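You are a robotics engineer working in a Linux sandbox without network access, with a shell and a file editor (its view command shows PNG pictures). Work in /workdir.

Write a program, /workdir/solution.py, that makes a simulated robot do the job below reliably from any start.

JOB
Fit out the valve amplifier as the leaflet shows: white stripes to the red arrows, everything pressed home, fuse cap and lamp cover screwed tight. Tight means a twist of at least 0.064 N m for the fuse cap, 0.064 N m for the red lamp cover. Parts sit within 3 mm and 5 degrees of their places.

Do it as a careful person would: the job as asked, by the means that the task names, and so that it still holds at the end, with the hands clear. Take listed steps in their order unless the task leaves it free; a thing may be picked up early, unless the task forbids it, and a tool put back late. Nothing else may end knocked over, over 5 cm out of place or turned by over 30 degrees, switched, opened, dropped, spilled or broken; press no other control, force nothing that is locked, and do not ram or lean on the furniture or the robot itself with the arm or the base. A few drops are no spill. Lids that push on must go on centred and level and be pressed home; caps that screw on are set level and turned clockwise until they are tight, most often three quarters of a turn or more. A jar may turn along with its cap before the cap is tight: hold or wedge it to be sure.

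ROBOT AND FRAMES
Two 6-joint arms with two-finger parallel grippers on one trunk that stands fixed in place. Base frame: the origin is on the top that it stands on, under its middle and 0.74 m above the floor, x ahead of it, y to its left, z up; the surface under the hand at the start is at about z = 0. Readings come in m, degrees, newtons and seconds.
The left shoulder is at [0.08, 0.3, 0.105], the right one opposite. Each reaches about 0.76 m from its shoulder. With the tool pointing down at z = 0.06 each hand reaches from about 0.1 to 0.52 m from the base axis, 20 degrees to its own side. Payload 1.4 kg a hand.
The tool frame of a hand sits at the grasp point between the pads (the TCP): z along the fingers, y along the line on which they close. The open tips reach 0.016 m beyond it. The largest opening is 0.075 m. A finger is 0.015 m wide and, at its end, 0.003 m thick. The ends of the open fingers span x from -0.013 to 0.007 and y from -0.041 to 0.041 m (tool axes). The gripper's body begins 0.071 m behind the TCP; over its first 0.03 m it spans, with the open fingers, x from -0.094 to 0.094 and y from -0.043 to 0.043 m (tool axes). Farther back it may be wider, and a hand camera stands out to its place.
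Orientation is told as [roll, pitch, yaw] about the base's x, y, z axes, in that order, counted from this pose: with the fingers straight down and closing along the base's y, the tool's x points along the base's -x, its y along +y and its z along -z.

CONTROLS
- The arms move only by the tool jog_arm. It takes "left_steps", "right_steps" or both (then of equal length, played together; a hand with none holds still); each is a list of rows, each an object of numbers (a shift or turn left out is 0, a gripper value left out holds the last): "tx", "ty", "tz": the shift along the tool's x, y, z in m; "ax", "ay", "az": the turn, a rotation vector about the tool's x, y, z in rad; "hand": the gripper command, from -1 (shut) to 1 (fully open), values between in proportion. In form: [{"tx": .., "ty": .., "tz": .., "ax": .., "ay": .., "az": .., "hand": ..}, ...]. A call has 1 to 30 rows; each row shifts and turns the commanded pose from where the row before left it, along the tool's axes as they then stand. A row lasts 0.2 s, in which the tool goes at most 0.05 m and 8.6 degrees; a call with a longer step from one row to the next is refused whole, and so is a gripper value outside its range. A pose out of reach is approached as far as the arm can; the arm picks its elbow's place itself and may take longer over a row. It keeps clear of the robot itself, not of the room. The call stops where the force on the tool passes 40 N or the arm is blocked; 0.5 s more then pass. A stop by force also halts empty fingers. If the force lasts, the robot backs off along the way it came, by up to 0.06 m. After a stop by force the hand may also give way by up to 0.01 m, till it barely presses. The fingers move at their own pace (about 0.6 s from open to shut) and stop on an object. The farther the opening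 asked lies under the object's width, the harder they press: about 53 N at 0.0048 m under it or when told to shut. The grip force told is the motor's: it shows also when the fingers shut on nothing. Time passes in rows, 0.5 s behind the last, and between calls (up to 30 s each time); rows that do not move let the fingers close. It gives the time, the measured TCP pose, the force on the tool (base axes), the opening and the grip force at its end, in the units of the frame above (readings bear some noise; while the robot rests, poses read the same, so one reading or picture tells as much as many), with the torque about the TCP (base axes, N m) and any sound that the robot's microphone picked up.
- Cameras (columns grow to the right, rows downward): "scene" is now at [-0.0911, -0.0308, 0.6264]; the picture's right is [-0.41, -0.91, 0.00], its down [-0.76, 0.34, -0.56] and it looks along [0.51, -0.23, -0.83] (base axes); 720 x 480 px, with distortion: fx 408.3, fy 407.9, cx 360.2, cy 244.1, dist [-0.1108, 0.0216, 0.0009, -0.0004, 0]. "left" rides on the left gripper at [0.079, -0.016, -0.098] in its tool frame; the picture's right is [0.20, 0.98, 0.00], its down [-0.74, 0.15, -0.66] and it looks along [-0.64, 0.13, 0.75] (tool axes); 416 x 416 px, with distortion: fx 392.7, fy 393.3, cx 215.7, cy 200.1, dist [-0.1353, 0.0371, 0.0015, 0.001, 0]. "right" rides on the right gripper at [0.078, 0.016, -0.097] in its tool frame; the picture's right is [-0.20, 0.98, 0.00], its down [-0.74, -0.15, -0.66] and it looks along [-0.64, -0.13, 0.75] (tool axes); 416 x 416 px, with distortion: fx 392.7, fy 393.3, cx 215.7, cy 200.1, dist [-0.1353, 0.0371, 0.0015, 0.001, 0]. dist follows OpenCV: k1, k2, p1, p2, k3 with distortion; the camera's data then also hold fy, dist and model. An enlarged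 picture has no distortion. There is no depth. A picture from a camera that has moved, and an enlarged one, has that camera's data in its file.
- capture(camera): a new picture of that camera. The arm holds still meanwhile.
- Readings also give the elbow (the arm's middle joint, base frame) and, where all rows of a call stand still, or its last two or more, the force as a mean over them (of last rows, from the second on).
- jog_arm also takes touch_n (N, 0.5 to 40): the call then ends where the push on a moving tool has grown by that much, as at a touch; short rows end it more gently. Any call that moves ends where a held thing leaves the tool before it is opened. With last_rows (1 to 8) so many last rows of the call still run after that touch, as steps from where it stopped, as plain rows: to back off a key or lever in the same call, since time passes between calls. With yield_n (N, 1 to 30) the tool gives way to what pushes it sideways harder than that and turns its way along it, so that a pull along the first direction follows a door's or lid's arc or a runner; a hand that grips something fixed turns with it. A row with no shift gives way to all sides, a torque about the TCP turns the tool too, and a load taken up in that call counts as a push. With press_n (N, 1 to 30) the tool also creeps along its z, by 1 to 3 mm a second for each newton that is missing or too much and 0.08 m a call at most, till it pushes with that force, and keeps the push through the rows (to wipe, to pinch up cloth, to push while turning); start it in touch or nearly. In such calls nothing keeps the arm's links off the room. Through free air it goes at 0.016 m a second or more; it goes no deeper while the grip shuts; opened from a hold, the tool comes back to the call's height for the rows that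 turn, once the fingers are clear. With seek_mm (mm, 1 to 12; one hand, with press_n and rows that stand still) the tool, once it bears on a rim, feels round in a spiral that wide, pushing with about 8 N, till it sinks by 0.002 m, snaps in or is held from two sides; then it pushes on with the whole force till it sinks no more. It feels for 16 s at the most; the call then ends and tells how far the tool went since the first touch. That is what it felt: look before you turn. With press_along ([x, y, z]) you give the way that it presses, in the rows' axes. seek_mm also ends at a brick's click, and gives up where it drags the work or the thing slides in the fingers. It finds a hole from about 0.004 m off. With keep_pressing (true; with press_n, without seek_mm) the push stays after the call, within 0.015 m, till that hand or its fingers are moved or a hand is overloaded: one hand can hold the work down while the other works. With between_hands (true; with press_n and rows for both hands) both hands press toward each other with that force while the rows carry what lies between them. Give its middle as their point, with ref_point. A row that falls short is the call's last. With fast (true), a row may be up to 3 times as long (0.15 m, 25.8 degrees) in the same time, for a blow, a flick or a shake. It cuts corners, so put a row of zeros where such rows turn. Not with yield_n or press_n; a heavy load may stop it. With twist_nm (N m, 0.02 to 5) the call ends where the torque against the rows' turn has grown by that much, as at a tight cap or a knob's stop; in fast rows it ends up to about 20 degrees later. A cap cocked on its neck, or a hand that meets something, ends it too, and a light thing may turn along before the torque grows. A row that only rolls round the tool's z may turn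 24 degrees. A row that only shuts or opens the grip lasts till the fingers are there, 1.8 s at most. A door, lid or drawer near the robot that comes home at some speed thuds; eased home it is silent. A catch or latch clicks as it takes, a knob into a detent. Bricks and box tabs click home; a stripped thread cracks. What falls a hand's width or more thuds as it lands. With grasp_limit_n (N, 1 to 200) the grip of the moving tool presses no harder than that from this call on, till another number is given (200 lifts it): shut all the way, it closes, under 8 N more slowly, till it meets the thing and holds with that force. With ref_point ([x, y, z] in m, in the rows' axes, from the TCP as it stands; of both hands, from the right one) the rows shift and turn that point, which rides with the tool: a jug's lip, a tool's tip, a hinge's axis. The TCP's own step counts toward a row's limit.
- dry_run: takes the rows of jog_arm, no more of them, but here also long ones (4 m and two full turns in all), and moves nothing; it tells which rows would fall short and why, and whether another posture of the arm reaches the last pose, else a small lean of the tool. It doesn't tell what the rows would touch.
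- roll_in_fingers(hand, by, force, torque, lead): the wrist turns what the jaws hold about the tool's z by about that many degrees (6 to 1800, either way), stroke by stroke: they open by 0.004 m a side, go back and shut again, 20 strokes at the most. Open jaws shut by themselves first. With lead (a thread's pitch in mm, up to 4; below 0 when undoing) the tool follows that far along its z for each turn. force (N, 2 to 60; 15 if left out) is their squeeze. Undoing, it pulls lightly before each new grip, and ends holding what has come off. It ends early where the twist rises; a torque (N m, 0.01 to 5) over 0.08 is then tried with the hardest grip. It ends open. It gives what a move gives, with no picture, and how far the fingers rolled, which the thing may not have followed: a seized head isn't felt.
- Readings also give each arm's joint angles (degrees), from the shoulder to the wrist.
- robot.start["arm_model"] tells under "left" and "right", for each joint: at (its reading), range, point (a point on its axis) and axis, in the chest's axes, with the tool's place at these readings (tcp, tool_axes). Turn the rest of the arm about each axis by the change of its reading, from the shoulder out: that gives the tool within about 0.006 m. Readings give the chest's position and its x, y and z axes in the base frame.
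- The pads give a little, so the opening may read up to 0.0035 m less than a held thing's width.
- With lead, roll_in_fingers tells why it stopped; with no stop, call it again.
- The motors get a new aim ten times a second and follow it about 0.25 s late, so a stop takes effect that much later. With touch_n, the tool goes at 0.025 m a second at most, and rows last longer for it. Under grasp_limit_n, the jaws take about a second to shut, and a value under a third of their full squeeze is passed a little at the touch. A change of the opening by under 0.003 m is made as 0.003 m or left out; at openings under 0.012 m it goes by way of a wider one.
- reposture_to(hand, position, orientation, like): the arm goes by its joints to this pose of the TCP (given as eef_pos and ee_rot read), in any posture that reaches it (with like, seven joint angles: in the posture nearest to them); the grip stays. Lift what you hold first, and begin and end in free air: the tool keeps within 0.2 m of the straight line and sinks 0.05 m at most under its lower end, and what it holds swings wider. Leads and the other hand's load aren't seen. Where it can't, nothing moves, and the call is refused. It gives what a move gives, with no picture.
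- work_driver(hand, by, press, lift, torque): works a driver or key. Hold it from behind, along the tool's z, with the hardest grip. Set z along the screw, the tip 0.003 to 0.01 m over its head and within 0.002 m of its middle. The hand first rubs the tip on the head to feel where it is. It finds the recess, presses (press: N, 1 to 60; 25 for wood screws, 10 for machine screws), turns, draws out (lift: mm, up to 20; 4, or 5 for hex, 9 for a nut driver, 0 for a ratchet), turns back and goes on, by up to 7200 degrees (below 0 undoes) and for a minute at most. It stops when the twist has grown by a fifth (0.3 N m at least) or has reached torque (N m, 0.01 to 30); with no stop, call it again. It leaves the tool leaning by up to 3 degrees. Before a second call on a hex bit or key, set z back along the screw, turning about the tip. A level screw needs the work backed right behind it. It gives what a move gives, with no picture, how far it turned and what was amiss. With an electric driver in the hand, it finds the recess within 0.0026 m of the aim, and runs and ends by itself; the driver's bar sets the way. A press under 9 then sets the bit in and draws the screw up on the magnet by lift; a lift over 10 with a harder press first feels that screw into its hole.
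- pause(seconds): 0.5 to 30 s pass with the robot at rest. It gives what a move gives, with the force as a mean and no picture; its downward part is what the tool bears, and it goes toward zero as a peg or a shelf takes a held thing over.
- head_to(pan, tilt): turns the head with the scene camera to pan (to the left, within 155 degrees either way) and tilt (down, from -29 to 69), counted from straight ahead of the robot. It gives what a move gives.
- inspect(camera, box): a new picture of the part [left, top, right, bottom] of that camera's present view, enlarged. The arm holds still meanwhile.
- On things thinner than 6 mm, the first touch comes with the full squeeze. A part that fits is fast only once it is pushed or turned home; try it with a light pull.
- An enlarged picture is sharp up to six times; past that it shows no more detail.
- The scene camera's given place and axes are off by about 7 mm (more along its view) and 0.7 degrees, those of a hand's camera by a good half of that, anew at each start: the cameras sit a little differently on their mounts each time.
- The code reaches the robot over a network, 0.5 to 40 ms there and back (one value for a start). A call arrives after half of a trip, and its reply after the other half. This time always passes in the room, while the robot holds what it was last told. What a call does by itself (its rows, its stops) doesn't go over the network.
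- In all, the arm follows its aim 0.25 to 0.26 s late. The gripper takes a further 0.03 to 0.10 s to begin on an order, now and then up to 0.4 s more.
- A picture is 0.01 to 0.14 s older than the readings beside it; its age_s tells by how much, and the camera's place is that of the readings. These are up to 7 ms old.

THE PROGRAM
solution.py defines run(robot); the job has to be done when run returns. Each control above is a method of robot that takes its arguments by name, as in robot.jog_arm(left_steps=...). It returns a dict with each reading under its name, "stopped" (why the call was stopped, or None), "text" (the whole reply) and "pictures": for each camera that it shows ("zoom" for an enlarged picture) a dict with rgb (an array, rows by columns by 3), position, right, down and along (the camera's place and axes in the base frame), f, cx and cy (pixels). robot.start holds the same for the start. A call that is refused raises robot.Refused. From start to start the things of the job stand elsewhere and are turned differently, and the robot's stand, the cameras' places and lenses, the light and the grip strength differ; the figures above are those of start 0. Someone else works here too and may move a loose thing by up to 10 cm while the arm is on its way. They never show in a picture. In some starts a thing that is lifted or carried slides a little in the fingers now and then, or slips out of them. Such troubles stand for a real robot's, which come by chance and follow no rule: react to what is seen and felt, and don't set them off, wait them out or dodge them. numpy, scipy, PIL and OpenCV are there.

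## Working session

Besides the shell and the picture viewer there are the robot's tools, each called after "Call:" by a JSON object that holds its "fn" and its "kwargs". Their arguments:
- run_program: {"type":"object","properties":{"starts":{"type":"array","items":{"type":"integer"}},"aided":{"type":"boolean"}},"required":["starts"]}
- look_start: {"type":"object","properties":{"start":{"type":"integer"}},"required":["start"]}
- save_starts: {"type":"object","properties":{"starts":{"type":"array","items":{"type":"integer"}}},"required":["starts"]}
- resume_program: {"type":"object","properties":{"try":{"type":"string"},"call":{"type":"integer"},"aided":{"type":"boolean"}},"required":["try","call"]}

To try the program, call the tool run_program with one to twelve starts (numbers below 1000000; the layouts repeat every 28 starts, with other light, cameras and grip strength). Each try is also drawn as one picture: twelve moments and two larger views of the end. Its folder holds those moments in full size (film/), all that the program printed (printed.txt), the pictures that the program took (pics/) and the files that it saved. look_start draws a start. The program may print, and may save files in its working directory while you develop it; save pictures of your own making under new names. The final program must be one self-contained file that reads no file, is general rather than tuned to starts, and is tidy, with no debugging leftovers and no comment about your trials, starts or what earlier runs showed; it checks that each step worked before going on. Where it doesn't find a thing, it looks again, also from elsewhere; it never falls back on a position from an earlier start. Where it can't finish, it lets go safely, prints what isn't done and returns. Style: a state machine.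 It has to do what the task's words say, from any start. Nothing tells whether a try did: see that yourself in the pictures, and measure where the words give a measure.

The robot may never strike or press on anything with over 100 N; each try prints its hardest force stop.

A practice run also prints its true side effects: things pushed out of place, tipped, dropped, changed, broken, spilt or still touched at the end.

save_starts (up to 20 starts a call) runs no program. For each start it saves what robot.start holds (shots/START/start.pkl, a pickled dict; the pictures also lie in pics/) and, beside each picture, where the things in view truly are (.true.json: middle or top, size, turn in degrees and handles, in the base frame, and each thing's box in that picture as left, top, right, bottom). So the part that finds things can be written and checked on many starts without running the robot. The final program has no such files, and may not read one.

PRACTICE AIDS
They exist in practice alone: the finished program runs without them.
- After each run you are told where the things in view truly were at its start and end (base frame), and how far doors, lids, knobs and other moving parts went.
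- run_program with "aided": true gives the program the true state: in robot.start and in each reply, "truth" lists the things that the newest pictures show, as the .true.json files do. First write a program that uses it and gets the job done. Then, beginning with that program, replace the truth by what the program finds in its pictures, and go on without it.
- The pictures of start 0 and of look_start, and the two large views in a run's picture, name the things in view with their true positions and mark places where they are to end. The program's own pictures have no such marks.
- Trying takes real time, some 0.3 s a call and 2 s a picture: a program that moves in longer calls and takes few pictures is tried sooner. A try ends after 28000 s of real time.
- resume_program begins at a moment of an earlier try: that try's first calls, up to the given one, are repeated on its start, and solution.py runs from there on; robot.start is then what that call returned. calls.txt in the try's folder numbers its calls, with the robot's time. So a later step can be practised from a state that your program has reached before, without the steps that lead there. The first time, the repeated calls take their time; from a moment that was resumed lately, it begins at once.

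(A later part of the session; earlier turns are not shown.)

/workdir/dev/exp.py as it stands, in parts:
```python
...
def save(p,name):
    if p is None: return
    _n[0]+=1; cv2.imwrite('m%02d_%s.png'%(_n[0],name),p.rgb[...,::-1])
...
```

Call:
{"fn": "run_program", "kwargs": {"starts": [160,165,166,167,168,171,173,177,181,182,186,190]}}

```text
start 160: the program ran to its end; ended at 1880 s after 1497 calls; force stops 0; side effects: none; picture: runs/052_start160/film.png
truly, at the start (base frame, m): white fuse middle [0.268, -0.438, 0.024], turned -90.0 degrees; pilot bulb middle [0.251, -0.591, 0.013], turned -40.0 degrees; tall valve middle [0.524, 0.081, 0.015], turned -2.0 degrees; tall valve middle [0.391, 0.079, 0.058], turned -90.0 degrees; rectifier valve middle [0.548, 0.194, 0.017], turned -107.0 degrees; blue capacitor middle [0.149, 0.046, 0.017], turned -3.0 degrees; blue capacitor middle [0.486, -0.106, 0.017], turned -29.0 degrees; short valve middle [0.193, 0.105, 0.014], turned -166.0 degrees; short valve middle [0.134, -0.136, 0.014], turned -53.0 degrees; short valve middle [0.083, 0.129, 0.014], turned -104.0 degrees; valve shield middle [0.343, -0.626, 0.018], turned -163.0 degrees; valve shield middle [0.631, -0.477, 0.018], turned -59.0 degrees; valve shield middle [0.354, -0.444, 0.026], turned 154.0 degrees; red lamp cover middle [0.183, -0.293, 0.009], turned -78.0 degrees; cream knob middle [0.472, -0.522, 0.017], turned 76.0 degrees; cream knob middle [0.096, -0.464, 0.009], turned -46.0 degrees
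truly, at the end (base frame, m): tall valve middle [0.403, -0.144, 0.095], turned -91.0 degrees; tall valve middle [0.403, -0.082, 0.095], turned -90.0 degrees; rectifier valve middle [0.403, -0.21, 0.1], turned -90.0 degrees; blue capacitor middle [0.339, -0.302, 0.086], turned -90.0 degrees; blue capacitor middle [0.339, -0.24, 0.086], turned -90.0 degrees; short valve middle [0.339, -0.042, 0.083], turned -89.0 degrees; short valve middle [0.339, -0.166, 0.083], turned -89.0 degrees; short valve middle [0.339, -0.104, 0.083], turned -90.0 degrees; valve shield middle [0.339, -0.104, 0.09], turned 146.0 degrees; valve shield middle [0.339, -0.166, 0.09], turned -163.0 degrees; valve shield middle [0.339, -0.042, 0.09], turned -167.0 degrees; fuse cap middle [0.277, -0.264, 0.084], turned 51.0 degrees; red lamp cover middle [0.277, -0.326, 0.076], turned 104.0 degrees; cream knob middle [0.277, -0.184, 0.068], turned 39.0 degrees; cream knob middle [0.277, -0.028, 0.068], turned -59.0 degrees; cream knob middle [0.277, -0.132, 0.068], turned 105.0 degrees
approach: the red lamp cover does not show from above the hold
approach: no valve shield shows where it was expected
approach: no red lamp cover shows where it was expected

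start 165: the program ran to its end; ended at 1678 s after 1364 calls; force stops 0; side effects: none; picture: runs/052_start165/film.png
truly, at the start (base frame, m): white fuse middle [0.268, -0.438, 0.024], turned -90.0 degrees; pilot bulb middle [0.203, -0.465, 0.013], turned 127.0 degrees; tall valve middle [0.61, 0.153, 0.015], turned 27.0 degrees; tall valve middle [0.391, 0.079, 0.058], turned -90.0 degrees; rectifier valve middle [0.171, -0.059, 0.017], turned -135.0 degrees; blue capacitor middle [0.475, -0.005, 0.017], turned 127.0 degrees; blue capacitor middle [0.248, 0.196, 0.016], turned -113.0 degrees; short valve middle [0.171, -0.233, 0.014], turned 177.0 degrees; short valve middle [0.079, 0.095, 0.014], turned -158.0 degrees; short valve middle [0.168, 0.101, 0.014], turned -106.0 degrees; valve shield middle [0.408, -0.539, 0.025], turned 53.0 degrees; valve shield middle [0.531, -0.619, 0.018], turned -99.0 degrees; valve shield middle [0.179, -0.599, 0.018], turned -178.0 degrees; fuse cap middle [0.478, -0.512, 0.017], turned -156.0 degrees; cream knob middle [0.388, -0.619, 0.009], turned -80.0 degrees; cream knob middle [0.576, -0.474, 0.009], turned 33.0 degrees
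truly, at the end (base frame, m): tall valve middle [0.403, -0.144, 0.095], turned -91.0 degrees; tall valve middle [0.403, -0.082, 0.095], turned -91.0 degrees; rectifier valve middle [0.403, -0.21, 0.1], turned -89.0 degrees; blue capacitor middle [0.339, -0.302, 0.086], turned -90.0 degrees; blue capacitor middle [0.339, -0.24, 0.086], turned -89.0 degrees; short valve middle [0.339, -0.042, 0.083], turned -92.0 degrees; short valve middle [0.339, -0.166, 0.083], turned -91.0 degrees; short valve middle [0.339, -0.104, 0.083], turned -90.0 degrees; valve shield middle [0.339, -0.042, 0.09], turned -47.0 degrees; valve shield middle [0.339, -0.104, 0.09], turned -70.0 degrees; valve shield middle [0.339, -0.166, 0.09], turned -65.0 degrees; fuse cap middle [0.277, -0.264, 0.084], turned -96.0 degrees; red lamp cover middle [0.277, -0.326, 0.076], turned 98.0 degrees; cream knob middle [0.277, -0.132, 0.068], turned 58.0 degrees; cream knob middle [0.277, -0.08, 0.068], turned 32.0 degrees; cream knob middle [0.277, -0.028, 0.068], turned 23.0 degrees
approach: no valve shield shows where it was expected

start 166: the program ran to its end; ended at 1754 s after 1433 calls; force stops 0; side effects: none; picture: runs/052_start166/film.png
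truly, at the start (base frame, m): pilot bulb middle [0.206, -0.336, 0.013], turned 180.0 degrees; tall valve middle [0.127, 0.073, 0.015], turned -50.0 degrees; tall valve middle [0.568, 0.116, 0.015], turned 132.0 degrees; rectifier valve middle [0.391, 0.141, 0.063], turned -90.0 degrees; blue capacitor middle [0.57, 0.203, 0.017], turned 81.0 degrees; blue capacitor middle [0.453, 0.141, 0.049], turned -90.0 degrees; short valve middle [0.129, -0.149, 0.014], turned 157.0 degrees; short valve middle [0.202, 0.156, 0.014], turned 173.0 degrees; short valve middle [0.17, -0.039, 0.014], turned 68.0 degrees; valve shield middle [0.339, -0.569, 0.022], turned -96.0 degrees; valve shield middle [0.279, -0.562, 0.022], turned -90.0 degrees; valve shield middle [0.435, -0.414, 0.026], turned 77.0 degrees; fuse cap middle [0.161, -0.287, 0.009], turned -1.0 degrees; red lamp cover middle [0.478, -0.233, 0.009], turned 24.0 degrees; cream knob middle [0.195, -0.592, 0.009], turned 125.0 degrees; cream knob middle [0.398, -0.6, 0.009], turned 171.0 degrees
truly, at the end (base frame, m): tall valve middle [0.403, -0.082, 0.095], turned -90.0 degrees; tall valve middle [0.403, -0.144, 0.095], turned -89.0 degrees; rectifier valve middle [0.403, -0.21, 0.1], turned -90.0 degrees; blue capacitor middle [0.339, -0.302, 0.086], turned -91.0 degrees; blue capacitor middle [0.339, -0.24, 0.086], turned -89.0 degrees; short valve middle [0.339, -0.104, 0.083], turned -91.0 degrees; short valve middle [0.339, -0.042, 0.083], turned -91.0 degrees; short valve middle [0.339, -0.166, 0.083], turned -90.0 degrees; valve shield middle [0.339, -0.042, 0.09], turned -103.0 degrees; valve shield middle [0.339, -0.104, 0.09], turned -165.0 degrees; valve shield middle [0.339, -0.166, 0.09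], turned -129.0 degrees; fuse cap middle [0.277, -0.264, 0.084], turned 103.0 degrees; red lamp cover middle [0.277, -0.326, 0.076], turned 67.0 degrees; cream knob middle [0.277, -0.132, 0.068], turned -134.0 degrees; cream knob middle [0.277, -0.08, 0.068], turned -130.0 degrees; cream knob middle [0.277, -0.028, 0.068], turned -98.0 degrees
carry: the left arm has stopped: stopped in row 10 (left hand): the held thing left the tool; the commanded pose is now the measured one
grasp: the right arm has stopped: stopped in row 3 (right hand): the held thing left the tool; the commanded pose is now the measured one
set_down: a pose is out of the right arm's reach

start 167: the program ran to its end; ended at 2133 s after 1703 calls; force stops 0; side effects: none; picture: runs/052_start167/film.png
truly, at the start (base frame, m): white fuse middle [0.268, -0.538, 0.024], turned -90.0 degrees; pilot bulb middle [0.245, -0.555, 0.021], turned -54.0 degrees; tall valve middle [0.163, -0.217, 0.015], turned 115.0 degrees; tall valve middle [0.391, -0.021, 0.058], turned -90.0 degrees; rectifier valve middle [0.169, -0.028, 0.017], turned -37.0 degrees; blue capacitor middle [0.541, 0.039, 0.017], turned -89.0 degrees; blue capacitor middle [0.479, 0.091, 0.017], turned -96.0 degrees; short valve middle [0.663, 0.012, 0.014], turned 65.0 degrees; short valve middle [0.204, 0.142, 0.014], turned 170.0 degrees; short valve middle [0.475, -0.089, 0.014], turned 135.0 degrees; valve shield middle [0.335, -0.509, 0.026], turned 43.0 degrees; valve shield middle [0.325, -0.717, 0.018], turned -32.0 degrees; valve shield middle [0.555, -0.607, 0.018], turned -101.0 degrees; fuse cap middle [0.059, -0.462, 0.009], turned 142.0 degrees; red lamp cover middle [0.394, -0.586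, 0.017], turned -109.0 degrees; cream knob middle [0.194, -0.628, 0.009], turned -123.0 degrees
truly, at the end (base frame, m): tall valve middle [0.403, -0.244, 0.095], turned -92.0 degrees; tall valve middle [0.403, -0.182, 0.095], turned -90.0 degrees; rectifier valve middle [0.403, -0.31, 0.1], turned -90.0 degrees; blue capacitor middle [0.339, -0.34, 0.086], turned -89.0 degrees; blue capacitor middle [0.339, -0.402, 0.086], turned -90.0 degrees; short valve middle [0.339, -0.266, 0.083], turned -91.0 degrees; short valve middle [0.339, -0.142, 0.083], turned -92.0 degrees; short valve middle [0.339, -0.204, 0.083], turned -91.0 degrees; valve shield middle [0.339, -0.204, 0.09], turned -167.0 degrees; valve shield middle [0.339, -0.142, 0.09], turned -116.0 degrees; valve shield middle [0.339, -0.266, 0.09], turned -114.0 degrees; fuse cap middle [0.277, -0.364, 0.084], turned -84.0 degrees; red lamp cover middle [0.277, -0.426, 0.076], turned -155.0 degrees; cream knob middle [0.277, -0.128, 0.068], turned 92.0 degrees; cream knob middle [0.705, -0.048, 0.01], turned 55.0 degrees; cream knob middle [0.277, -0.18, 0.068], turned -144.0 degrees
carry: the right arm has stopped: stopped in row 23 (right hand): the held thing left the tool; the commanded pose is now the measured one
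grasp: the fingers did not close on the cream knob
Not done: step 8, a cream knob.

start 168: the program ran to its end; ended at 1842 s after 1442 calls; force stops 0; side effects: none; picture: runs/052_start168/film.png
truly, at the start (base frame, m): pilot bulb middle [0.181, -0.356, 0.013], turned -17.0 degrees; tall valve middle [0.213, -0.066, 0.015], turned 26.0 degrees; tall valve middle [0.15, 0.044, 0.015], turned -47.0 degrees; rectifier valve middle [0.391, 0.041, 0.063], turned -90.0 degrees; blue capacitor middle [0.541, 0.01, 0.017], turned -58.0 degrees; blue capacitor middle [0.465, -0.098, 0.016], turned -145.0 degrees; short valve middle [0.126, -0.209, 0.014], turned -171.0 degrees; short valve middle [0.487, -0.154, 0.014], turned -94.0 degrees; short valve middle [0.475, -0.213, 0.014], turned 36.0 degrees; valve shield middle [0.474, -0.571, 0.025], turned -74.0 degrees; valve shield middle [0.344, -0.703, 0.018], turned -149.0 degrees; valve shield middle [0.166, -0.663, 0.018], turned 175.0 degrees; fuse cap middle [0.609, -0.657, 0.009], turned 76.0 degrees; cream knob middle [0.433, -0.689, 0.009], turned 165.0 degrees; cream knob middle [0.392, -0.563, 0.017], turned 74.0 degrees; red t-shirt middle [0.44, 0.229, 0.028], its own corners (two of the hem, then the upper outer ends) [[0.377, 0.247, 0.002], [0.406, 0.16, 0.002], [0.436, 0.133, 0.001], [0.396, 0.311, 0.001]], the middle of its top edge [0.539, 0.208, 0.002], 20% lying open
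truly, at the end (base frame, m): pilot bulb middle [0.277, -0.426, 0.07], turned -106.0 degrees; tall valve middle [0.403, -0.244, 0.095], turned -91.0 degrees; tall valve middle [0.403, -0.182, 0.095], turned -90.0 degrees; rectifier valve middle [0.403, -0.31, 0.1], turned -89.0 degrees; blue capacitor middle [0.339, -0.402, 0.086], turned -89.0 degrees; blue capacitor middle [0.339, -0.34, 0.086], turned -89.0 degrees; short valve middle [0.339, -0.266, 0.083], turned -89.0 degrees; short valve middle [0.339, -0.204, 0.083], turned -92.0 degrees; valve shield middle [0.339, -0.204, 0.09], turned -60.0 degrees; valve shield middle [0.339, -0.266, 0.09], turned 121.0 degrees; valve shield middle [0.339, -0.142, 0.09], turned -48.0 degrees; fuse cap middle [0.277, -0.364, 0.084], turned 151.0 degrees; red lamp cover middle [0.277, -0.426, 0.076], turned 141.0 degrees; cream knob middle [0.277, -0.284, 0.068], turned 122.0 degrees; cream knob middle [0.277, -0.18, 0.068], turned 174.0 degrees; cream knob middle [0.277, -0.128, 0.068], turned 110.0 degrees
grasp: what the fingers hold does not look like the short valve

start 171: the program ran to its end; ended at 2065 s after 1658 calls; force stops 0; side effects: none; picture: runs/052_start171/film.png
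truly, at the start (base frame, m): white fuse middle [0.26, -0.547, 0.024], turned -90.0 degrees; tall valve middle [0.106, 0.072, 0.015], turned -155.0 degrees; tall valve middle [0.482, -0.093, 0.018], turned -125.0 degrees; rectifier valve middle [0.099, -0.116, 0.017], turned -66.0 degrees; blue capacitor middle [0.467, -0.244, 0.016], turned 149.0 degrees; blue capacitor middle [0.293, 0.099, 0.017], turned -101.0 degrees; short valve middle [0.204, -0.108, 0.014], turned -11.0 degrees; short valve middle [0.191, -0.36, 0.014], turned -99.0 degrees; short valve middle [0.611, 0.027, 0.014], turned 152.0 degrees; valve shield middle [0.466, -0.567, 0.026], turned -160.0 degrees; valve shield middle [0.608, -0.597, 0.018], turned -132.0 degrees; valve shield middle [0.06, -0.503, 0.018], turned 128.0 degrees; fuse cap middle [0.211, -0.724, 0.009], turned 178.0 degrees; cream knob middle [0.525, -0.541, 0.009], turned -136.0 degrees; cream knob middle [0.442, -0.614, 0.017], turned 119.0 degrees; cream knob middle [0.4, -0.648, 0.017], turned -3.0 degrees
truly, at the end (base frame, m): tall valve middle [0.403, -0.244, 0.095], turned -90.0 degrees; tall valve middle [0.403, -0.182, 0.095], turned -91.0 degrees; rectifier valve middle [0.403, -0.31, 0.1], turned -90.0 degrees; blue capacitor middle [0.339, -0.34, 0.086], turned -89.0 degrees; blue capacitor middle [0.339, -0.402, 0.086], turned -94.0 degrees; short valve middle [0.339, -0.142, 0.083], turned -92.0 degrees; short valve middle [0.339, -0.266, 0.083], turned -91.0 degrees; short valve middle [0.339, -0.204, 0.083], turned -91.0 degrees; valve shield middle [0.339, -0.204, 0.09], turned -147.0 degrees; valve shield middle [0.339, -0.266, 0.09], turned -47.0 degrees; valve shield middle [0.339, -0.142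, 0.09], turned -105.0 degrees; fuse cap middle [0.277, -0.364, 0.084], turned -91.0 degrees; red lamp cover middle [0.277, -0.426, 0.076], turned 179.0 degrees; cream knob middle [0.277, -0.128, 0.068], turned 21.0 degrees; cream knob middle [0.277, -0.232, 0.068], turned 106.0 degrees; cream knob middle [0.277, -0.284, 0.068], turned -95.0 degrees
grasp: a pose is out of the left arm's reach
grasp: what the fingers hold does not look like the pilot bulb

start 173: the program ran to its end; ended at 1914 s after 1552 calls; force stops 0; side effects: none; picture: runs/052_start173/film.png
truly, at the start (base frame, m): pilot bulb middle [0.286, -0.493, 0.021], turned -128.0 degrees; tall valve middle [0.425, 0.078, 0.017], turned 157.0 degrees; tall valve middle [0.164, 0.035, 0.015], turned -37.0 degrees; rectifier valve middle [0.122, -0.035, 0.017], turned -109.0 degrees; blue capacitor middle [0.025, 0.109, 0.017], turned 66.0 degrees; blue capacitor middle [0.521, 0.143, 0.017], turned 162.0 degrees; short valve middle [0.43, -0.094, 0.014], turned 165.0 degrees; short valve middle [0.133, 0.219, 0.014], turned 1.0 degrees; short valve middle [0.145, -0.178, 0.014], turned 89.0 degrees; valve shield middle [0.05, -0.154, 0.018], turned -47.0 degrees; valve shield middle [0.528, -0.408, 0.018], turned -93.0 degrees; valve shield middle [0.433, -0.235, 0.018], turned 59.0 degrees; red lamp cover middle [0.284, -0.392, 0.017], turned 103.0 degrees; cream knob middle [0.26, -0.599, 0.009], turned -32.0 degrees; cream knob middle [0.336, -0.45, 0.017], turned 179.0 degrees; cream knob middle [0.378, -0.573, 0.009], turned -67.0 degrees
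truly, at the end (base frame, m): tall valve middle [0.353, -0.094, 0.095], turned -90.0 degrees; tall valve middle [0.353, -0.032, 0.095], turned -90.0 degrees; rectifier valve middle [0.353, -0.16, 0.1], turned -91.0 degrees; blue capacitor middle [0.289, -0.19, 0.086], turned -89.0 degrees; blue capacitor middle [0.289, -0.252, 0.086], turned -89.0 degrees; short valve middle [0.289, 0.008, 0.083], turned -90.0 degrees; short valve middle [0.289, -0.116, 0.083], turned -90.0 degrees; short valve middle [0.289, -0.054, 0.083], turned -91.0 degrees; valve shield middle [0.289, -0.054, 0.09], turned -166.0 degrees; valve shield middle [0.289, -0.116, 0.09], turned -48.0 degrees; valve shield middle [0.289, 0.008, 0.09], turned -167.0 degrees; fuse cap middle [0.227, -0.214, 0.084], turned -2.0 degrees; red lamp cover middle [0.227, -0.276, 0.076], turned 96.0 degrees; cream knob middle [0.227, -0.134, 0.068], turned 177.0 degrees; cream knob middle [0.227, -0.03, 0.068], turned 74.0 degrees; cream knob middle [0.227, -0.082, 0.068], turned 64.0 degrees
set_down: the rectifier valve does not go in
approach: the rectifier valve does not show from above the hold
approach: no rectifier valve shows where it was expected

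start 177: the program ran to its end; ended at 1672 s after 1351 calls; force stops 0; side effects: none; picture: runs/052_start177/film.png
truly, at the start (base frame, m): pilot bulb middle [0.204, -0.451, 0.013], turned -40.0 degrees; tall valve middle [0.157, 0.105, 0.015], turned -64.0 degrees; tall valve middle [0.215, -0.051, 0.015], turned -37.0 degrees; rectifier valve middle [0.391, 0.141, 0.063], turned -90.0 degrees; blue capacitor middle [0.502, 0.074, 0.017], turned 174.0 degrees; blue capacitor middle [0.47, 0.202, 0.017], turned -90.0 degrees; short valve middle [0.216, -0.116, 0.014], turned -12.0 degrees; short valve middle [0.088, -0.063, 0.014], turned 120.0 degrees; short valve middle [0.553, 0.141, 0.014], turned 88.0 degrees; valve shield middle [0.375, -0.453, 0.026], turned -65.0 degrees; valve shield middle [0.255, -0.612, 0.018], turned 108.0 degrees; valve shield middle [0.613, -0.49, 0.018], turned 109.0 degrees; fuse cap middle [0.191, -0.267, 0.009], turned 89.0 degrees; red lamp cover middle [0.22, -0.193, 0.009], turned 111.0 degrees; cream knob middle [0.145, -0.216, 0.009], turned -39.0 degrees; cream knob middle [0.471, -0.592, 0.009], turned -14.0 degrees
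truly, at the end (base frame, m): tall valve middle [0.403, -0.082, 0.095], turned -90.0 degrees; tall valve middle [0.403, -0.144, 0.095], turned -92.0 degrees; rectifier valve middle [0.403, -0.21, 0.1], turned -91.0 degrees; blue capacitor middle [0.339, -0.302, 0.086], turned -91.0 degrees; blue capacitor middle [0.339, -0.24, 0.086], turned -90.0 degrees; short valve middle [0.339, -0.166, 0.083], turned -87.0 degrees; short valve middle [0.339, -0.042, 0.083], turned -91.0 degrees; short valve middle [0.339, -0.104, 0.083], turned -89.0 degrees; valve shield middle [0.339, -0.166, 0.09], turned -172.0 degrees; valve shield middle [0.339, -0.104, 0.09], turned -150.0 degrees; valve shield middle [0.339, -0.042, 0.09], turned -17.0 degrees; fuse cap middle [0.277, -0.264, 0.084], turned 149.0 degrees; red lamp cover middle [0.277, -0.326, 0.076], turned 79.0 degrees; cream knob middle [0.277, -0.132, 0.068], turned 99.0 degrees; cream knob middle [0.277, -0.028, 0.068], turned 32.0 degrees; cream knob middle [0.277, -0.08, 0.068], turned -128.0 degrees

start 181: the program ran to its end; ended at 2003 s after 1604 calls; force stops 0; side effects: none; picture: runs/052_start181/film.png
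truly, at the start (base frame, m): white fuse middle [0.268, -0.438, 0.024], turned -90.0 degrees; pilot bulb middle [0.585, -0.447, 0.013], turned -66.0 degrees; tall valve middle [0.13, -0.076, 0.015], turned -163.0 degrees; tall valve middle [0.488, -0.119, 0.015], turned -44.0 degrees; rectifier valve middle [0.565, 0.141, 0.017], turned -172.0 degrees; blue capacitor middle [0.282, 0.193, 0.017], turned -94.0 degrees; blue capacitor middle [0.366, 0.031, 0.016], turned 89.0 degrees; short valve middle [0.179, 0.184, 0.014], turned 169.0 degrees; short valve middle [0.122, 0.05, 0.014], turned -53.0 degrees; short valve middle [0.329, 0.079, 0.046], turned -90.0 degrees; valve shield middle [0.176, -0.184, 0.018], turned 56.0 degrees; valve shield middle [0.457, -0.475, 0.026], turned -5.0 degrees; valve shield middle [0.482, -0.21, 0.018], turned -171.0 degrees; fuse cap middle [0.177, -0.463, 0.009], turned 45.0 degrees; red lamp cover middle [0.269, -0.587, 0.009], turned 112.0 degrees; cream knob middle [0.391, -0.585, 0.009], turned 173.0 degrees
truly, at the end (base frame, m): tall valve middle [0.403, -0.144, 0.095], turned -90.0 degrees; tall valve middle [0.403, -0.082, 0.095], turned -90.0 degrees; rectifier valve middle [0.403, -0.21, 0.1], turned -90.0 degrees; blue capacitor middle [0.339, -0.24, 0.086], turned -90.0 degrees; blue capacitor middle [0.339, -0.302, 0.086], turned -89.0 degrees; short valve middle [0.339, -0.166, 0.083], turned -89.0 degrees; short valve middle [0.339, -0.104, 0.083], turned -89.0 degrees; short valve middle [0.339, -0.042, 0.083], turned -91.0 degrees; valve shield middle [0.339, -0.104, 0.09], turned 160.0 degrees; valve shield middle [0.339, -0.042, 0.09], turned -89.0 degrees; valve shield middle [0.339, -0.166, 0.09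], turned 166.0 degrees; fuse cap middle [0.277, -0.264, 0.084], turned 134.0 degrees; red lamp cover middle [0.277, -0.326, 0.076], turned -8.0 degrees; cream knob middle [0.277, -0.028, 0.068], turned -31.0 degrees; cream knob middle [0.277, -0.184, 0.068], turned -176.0 degrees; cream knob middle [0.277, -0.132, 0.068], turned -55.0 degrees
insert: the valve shield does not go in

start 182: the program ran to its end; ended at 1587 s after 1276 calls; force stops 0; side effects: none; picture: runs/052_start182/film.png
truly, at the start (base frame, m): white fuse middle [0.248, -0.422, 0.024], turned -89.0 degrees; pilot bulb middle [0.375, -0.592, 0.013], turned 37.0 degrees; tall valve middle [0.18, 0.047, 0.015], turned -145.0 degrees; tall valve middle [0.391, 0.079, 0.058], turned -90.0 degrees; rectifier valve middle [0.552, 0.113, 0.017], turned -33.0 degrees; blue capacitor middle [0.173, -0.063, 0.017], turned -152.0 degrees; blue capacitor middle [0.519, 0.252, 0.017], turned 102.0 degrees; short valve middle [0.169, -0.129, 0.014], turned -163.0 degrees; short valve middle [0.173, 0.18, 0.014], turned 1.0 degrees; short valve middle [0.277, 0.211, 0.014], turned -3.0 degrees; valve shield middle [0.147, -0.481, 0.018], turned -40.0 degrees; valve shield middle [0.125, -0.6, 0.018], turned 144.0 degrees; valve shield middle [0.595, -0.595, 0.018], turned -157.0 degrees; fuse cap middle [0.182, -0.348, 0.009], turned 81.0 degrees; red lamp cover middle [0.457, -0.497, 0.016], turned 91.0 degrees; cream knob middle [0.192, -0.231, 0.009], turned 100.0 degrees
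truly, at the end (base frame, m): tall valve middle [0.403, -0.144, 0.095], turned -90.0 degrees; tall valve middle [0.403, -0.082, 0.095], turned -90.0 degrees; rectifier valve middle [0.403, -0.21, 0.1], turned -90.0 degrees; blue capacitor middle [0.339, -0.24, 0.086], turned -89.0 degrees; blue capacitor middle [0.339, -0.302, 0.086], turned -89.0 degrees; short valve middle [0.339, -0.042, 0.083], turned -90.0 degrees; short valve middle [0.339, -0.104, 0.083], turned -90.0 degrees; short valve middle [0.339, -0.166, 0.083], turned -91.0 degrees; valve shield middle [0.339, -0.042, 0.09], turned -72.0 degrees; valve shield middle [0.339, -0.104, 0.09], turned 155.0 degrees; valve shield middle [0.339, -0.166, 0.09], turned 165.0 degrees; fuse cap middle [0.277, -0.264, 0.084], turned 156.0 degrees; red lamp cover middle [0.277, -0.326, 0.076], turned -66.0 degrees; cream knob middle [0.277, -0.028, 0.068], turned -156.0 degrees; cream knob middle [0.277, -0.132, 0.068], turned -43.0 degrees; cream knob middle [0.277, -0.08, 0.068], turned 44.0 degrees
set_down: a pose is out of the right arm's reach

start 186: the program ran to its end; ended at 2272 s after 1845 calls; force stops 0; side effects: none; picture: runs/052_start186/film.png
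truly, at the start (base frame, m): white fuse middle [0.231, -0.524, 0.024], turned -92.0 degrees; tall valve middle [0.478, -0.088, 0.015], turned 139.0 degrees; tall valve middle [0.489, -0.195, 0.015], turned -31.0 degrees; rectifier valve middle [0.127, -0.012, 0.017], turned 65.0 degrees; blue capacitor middle [0.163, -0.163, 0.017], turned -151.0 degrees; blue capacitor middle [0.282, 0.109, 0.017], turned -140.0 degrees; short valve middle [0.19, -0.348, 0.014], turned -94.0 degrees; short valve middle [0.267, 0.041, 0.046], turned -90.0 degrees; short valve middle [0.193, 0.103, 0.014], turned -113.0 degrees; valve shield middle [0.154, -0.429, 0.018], turned -64.0 degrees; valve shield middle [0.5, -0.741, 0.018], turned -74.0 degrees; valve shield middle [0.348, -0.547, 0.026], turned 177.0 degrees; fuse cap middle [0.517, -0.53, 0.009], turned -34.0 degrees; red lamp cover middle [0.32, -0.654, 0.008], turned -75.0 degrees; cream knob middle [0.602, -0.54, 0.009], turned -127.0 degrees; cream knob middle [0.464, -0.584, 0.01], turned 73.0 degrees
truly, at the end (base frame, m): tall valve middle [0.403, -0.244, 0.095], turned -91.0 degrees; tall valve middle [0.403, -0.182, 0.095], turned -90.0 degrees; rectifier valve middle [0.403, -0.31, 0.1], turned -90.0 degrees; blue capacitor middle [0.339, -0.34, 0.086], turned -89.0 degrees; blue capacitor middle [0.339, -0.402, 0.086], turned -94.0 degrees; short valve middle [0.339, -0.142, 0.083], turned -91.0 degrees; valve shield middle [0.339, -0.142, 0.09], turned 1.0 degrees; valve shield middle [0.339, -0.266, 0.09], turned 163.0 degrees; valve shield middle [0.339, -0.204, 0.09], turned -7.0 degrees; fuse cap middle [0.277, -0.364, 0.084], turned 56.0 degrees; red lamp cover middle [0.277, -0.426, 0.076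], turned -153.0 degrees; cream knob middle [0.277, -0.128, 0.068], turned 84.0 degrees; cream knob middle [0.277, -0.232, 0.068], turned -64.0 degrees; cream knob middle [0.277, -0.284, 0.068], turned 21.0 degrees; cream knob middle [0.277, -0.18, 0.068], turned -83.0 degrees
grasp: what the fingers hold does not look like the rectifier valve

start 190: the program ran to its end; ended at 1781 s after 1445 calls; force stops 0; side effects: none; picture: runs/052_start190/film.png
truly, at the start (base frame, m): white fuse middle [0.268, -0.538, 0.024], turned -90.0 degrees; pilot bulb middle [0.421, -0.547, 0.021], turned 130.0 degrees; tall valve middle [0.045, -0.116, 0.015], turned -132.0 degrees; tall valve middle [0.559, 0.086, 0.015], turned -116.0 degrees; rectifier valve middle [0.17, 0.087, 0.017], turned -167.0 degrees; blue capacitor middle [0.314, 0.144, 0.017], turned 70.0 degrees; blue capacitor middle [0.525, 0.001, 0.017], turned -98.0 degrees; short valve middle [0.202, -0.343, 0.014], turned 149.0 degrees; short valve middle [0.184, -0.085, 0.014], turned 32.0 degrees; short valve middle [0.183, -0.189, 0.014], turned 112.0 degrees; valve shield middle [0.4, -0.593, 0.026], turned -33.0 degrees; valve shield middle [0.414, -0.722, 0.018], turned -107.0 degrees; valve shield middle [0.541, -0.54, 0.018], turned -122.0 degrees; fuse cap middle [0.554, -0.608, 0.009], turned 165.0 degrees; red lamp cover middle [0.616, -0.568, 0.009], turned 102.0 degrees; cream knob middle [0.3, -0.662, 0.009], turned -13.0 degrees
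truly, at the end (base frame, m): tall valve middle [0.403, -0.244, 0.095], turned -90.0 degrees; tall valve middle [0.403, -0.182, 0.095], turned -92.0 degrees; rectifier valve middle [0.403, -0.31, 0.1], turned -90.0 degrees; blue capacitor middle [0.339, -0.34, 0.086], turned -89.0 degrees; blue capacitor middle [0.339, -0.402, 0.086], turned -90.0 degrees; short valve middle [0.339, -0.266, 0.083], turned -92.0 degrees; short valve middle [0.339, -0.142, 0.083], turned -89.0 degrees; short valve middle [0.339, -0.204, 0.083], turned -88.0 degrees; valve shield middle [0.339, -0.142, 0.09], turned -171.0 degrees; valve shield middle [0.339, -0.266, 0.09], turned -44.0 degrees; valve shield middle [0.339, -0.204, 0.09], turned -9.0 degrees; fuse cap middle [0.277, -0.364, 0.084], turned -150.0 degrees; red lamp cover middle [0.277, -0.426, 0.076], turned -124.0 degrees; cream knob middle [0.277, -0.128, 0.068], turned 73.0 degrees; cream knob middle [0.277, -0.18, 0.068], turned 44.0 degrees; cream knob middle [0.277, -0.284, 0.068], turned -115.0 degrees
```

```bash
cd /workdir && cp solution.py bak/solution_052.py && ls runs/052_start167 runs/052_start167/film && ls runs/052_start167/pics | wc -l && tail -60 runs/052_start167/calls.txt | cut -c1-200
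```

```text
runs/052_start167:
calls.txt
film
film.png
pics
printed.txt
solution.py

runs/052_start167/film:
00_0s.png
01_49s.png
02_194s.png
03_370s.png
04_634s.png
05_965s.png
06_1320s.png
07_1915s.png
08_1920s.png
09_2027s.png
10_2047s.png
11_2133s.png
790
1644 2046.8 s inspect
1645 2046.8 s inspect
1646 2048.3 s head_to
1647 2048.3 s capture
1648 2048.4 s inspect
1649 2048.4 s inspect
1650 2048.5 s inspect
1651 2049.8 s head_to
1652 2049.8 s capture
1653 2049.8 s inspect
1654 2049.9 s inspect
1655 2050.0 s inspect
1656 2055.8 s jog_arm
1657 2056.5 s reposture_to
1658 2056.6 s capture
1659 2058.3 s jog_arm
1660 2059.0 s reposture_to
1661 2059.1 s capture
1662 2060.7 s jog_arm
1663 2061.4 s reposture_to
1664 2061.4 s capture
1665 2063.9 s jog_arm
1666 2064.6 s reposture_to
1667 2064.7 s capture
1668 2067.5 s jog_arm
1669 2068.2 s reposture_to
1670 2068.2 s capture
1671 2069.9 s jog_arm
1672 2070.6 s reposture_to
1673 2070.6 s capture
1674 2072.9 s jog_arm
1675 2073.7 s reposture_to
1676 2073.7 s capture
1677 2076.8 s jog_arm
1678 2077.4 s reposture_to
1679 2077.5 s capture
1680 2080.1 s jog_arm
1681 2083.5 s jog_arm
1682 2084.2 s reposture_to
1683 2084.3 s capture
1684 2087.3 s jog_arm
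1685 2090.4 s jog_arm
1686 2091.1 s reposture_to
1687 2091.1 s capture
1688 2094.3 s jog_arm
1689 2096.8 s jog_arm
1690 2097.5 s reposture_to
1691 2097.5 s capture
1692 2100.2 s jog_arm
1693 2103.1 s jog_arm
1694 2103.8 s reposture_to
1695 2103.8 s capture
1696 2107.0 s jog_arm
1697 2109.9 s jog_arm
1698 2110.6 s reposture_to
1699 2110.6 s capture
1700 2112.5 s jog_arm
1701 2113.2 s reposture_to
1702 2113.2 s capture
1703 2133.3 s jog_arm
```

View /workdir/runs/052_start167/film.png

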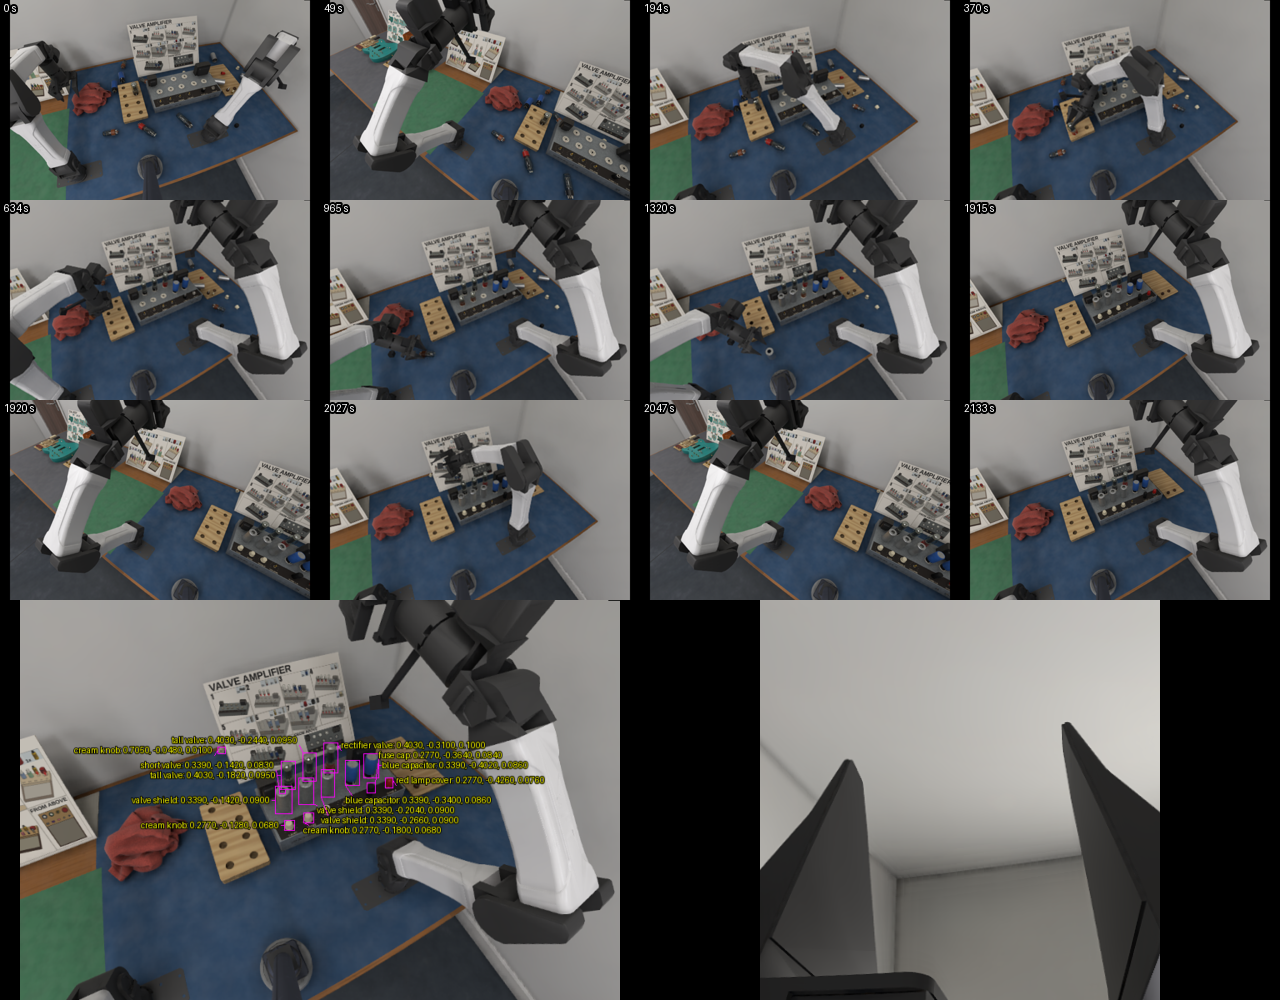

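```bash
cd /workdir && cat > /tmp/w/ends.py <<'E'
import sys,glob
from PIL import Image, ImageDraw
ds=sorted(glob.glob('runs/%s_start*'%sys.argv[1]))
ims=[]
for d in ds:
    f=sorted(glob.glob(d+'/film/11_*.png'))[-1]
    im=Image.open(f).convert('RGB'); ims.append((d,im))
print([i.size for _,i in ims])
W,H=ims[0][1].size
for k in range(0,len(ims),6):
    out=Image.new('RGB',(3*640,2*480))
    for j,(d,im) in enumerate(ims[k:k+6]):
        c=im.crop((int(W*.28),int(H*.15),int(W*.28)+int(W*.5),int(H*.15)+int(W*.375))).resize((640,480),Image.LANCZOS)
        ImageDraw.Draw(c).text((5,5),d,fill=(255,255,0))
        out.paste(c,((j%3)*640,(j//3)*480))
    out.save('/tmp/ends%d.png'%(k//6))
E
python3 /tmp/w/ends.py 052
```

```text
[(640, 400), (640, 400), (640, 400), (640, 400), (640, 400), (640, 400), (640, 400), (640, 400), (640, 400), (640, 400), (640, 400), (640, 400)]
```

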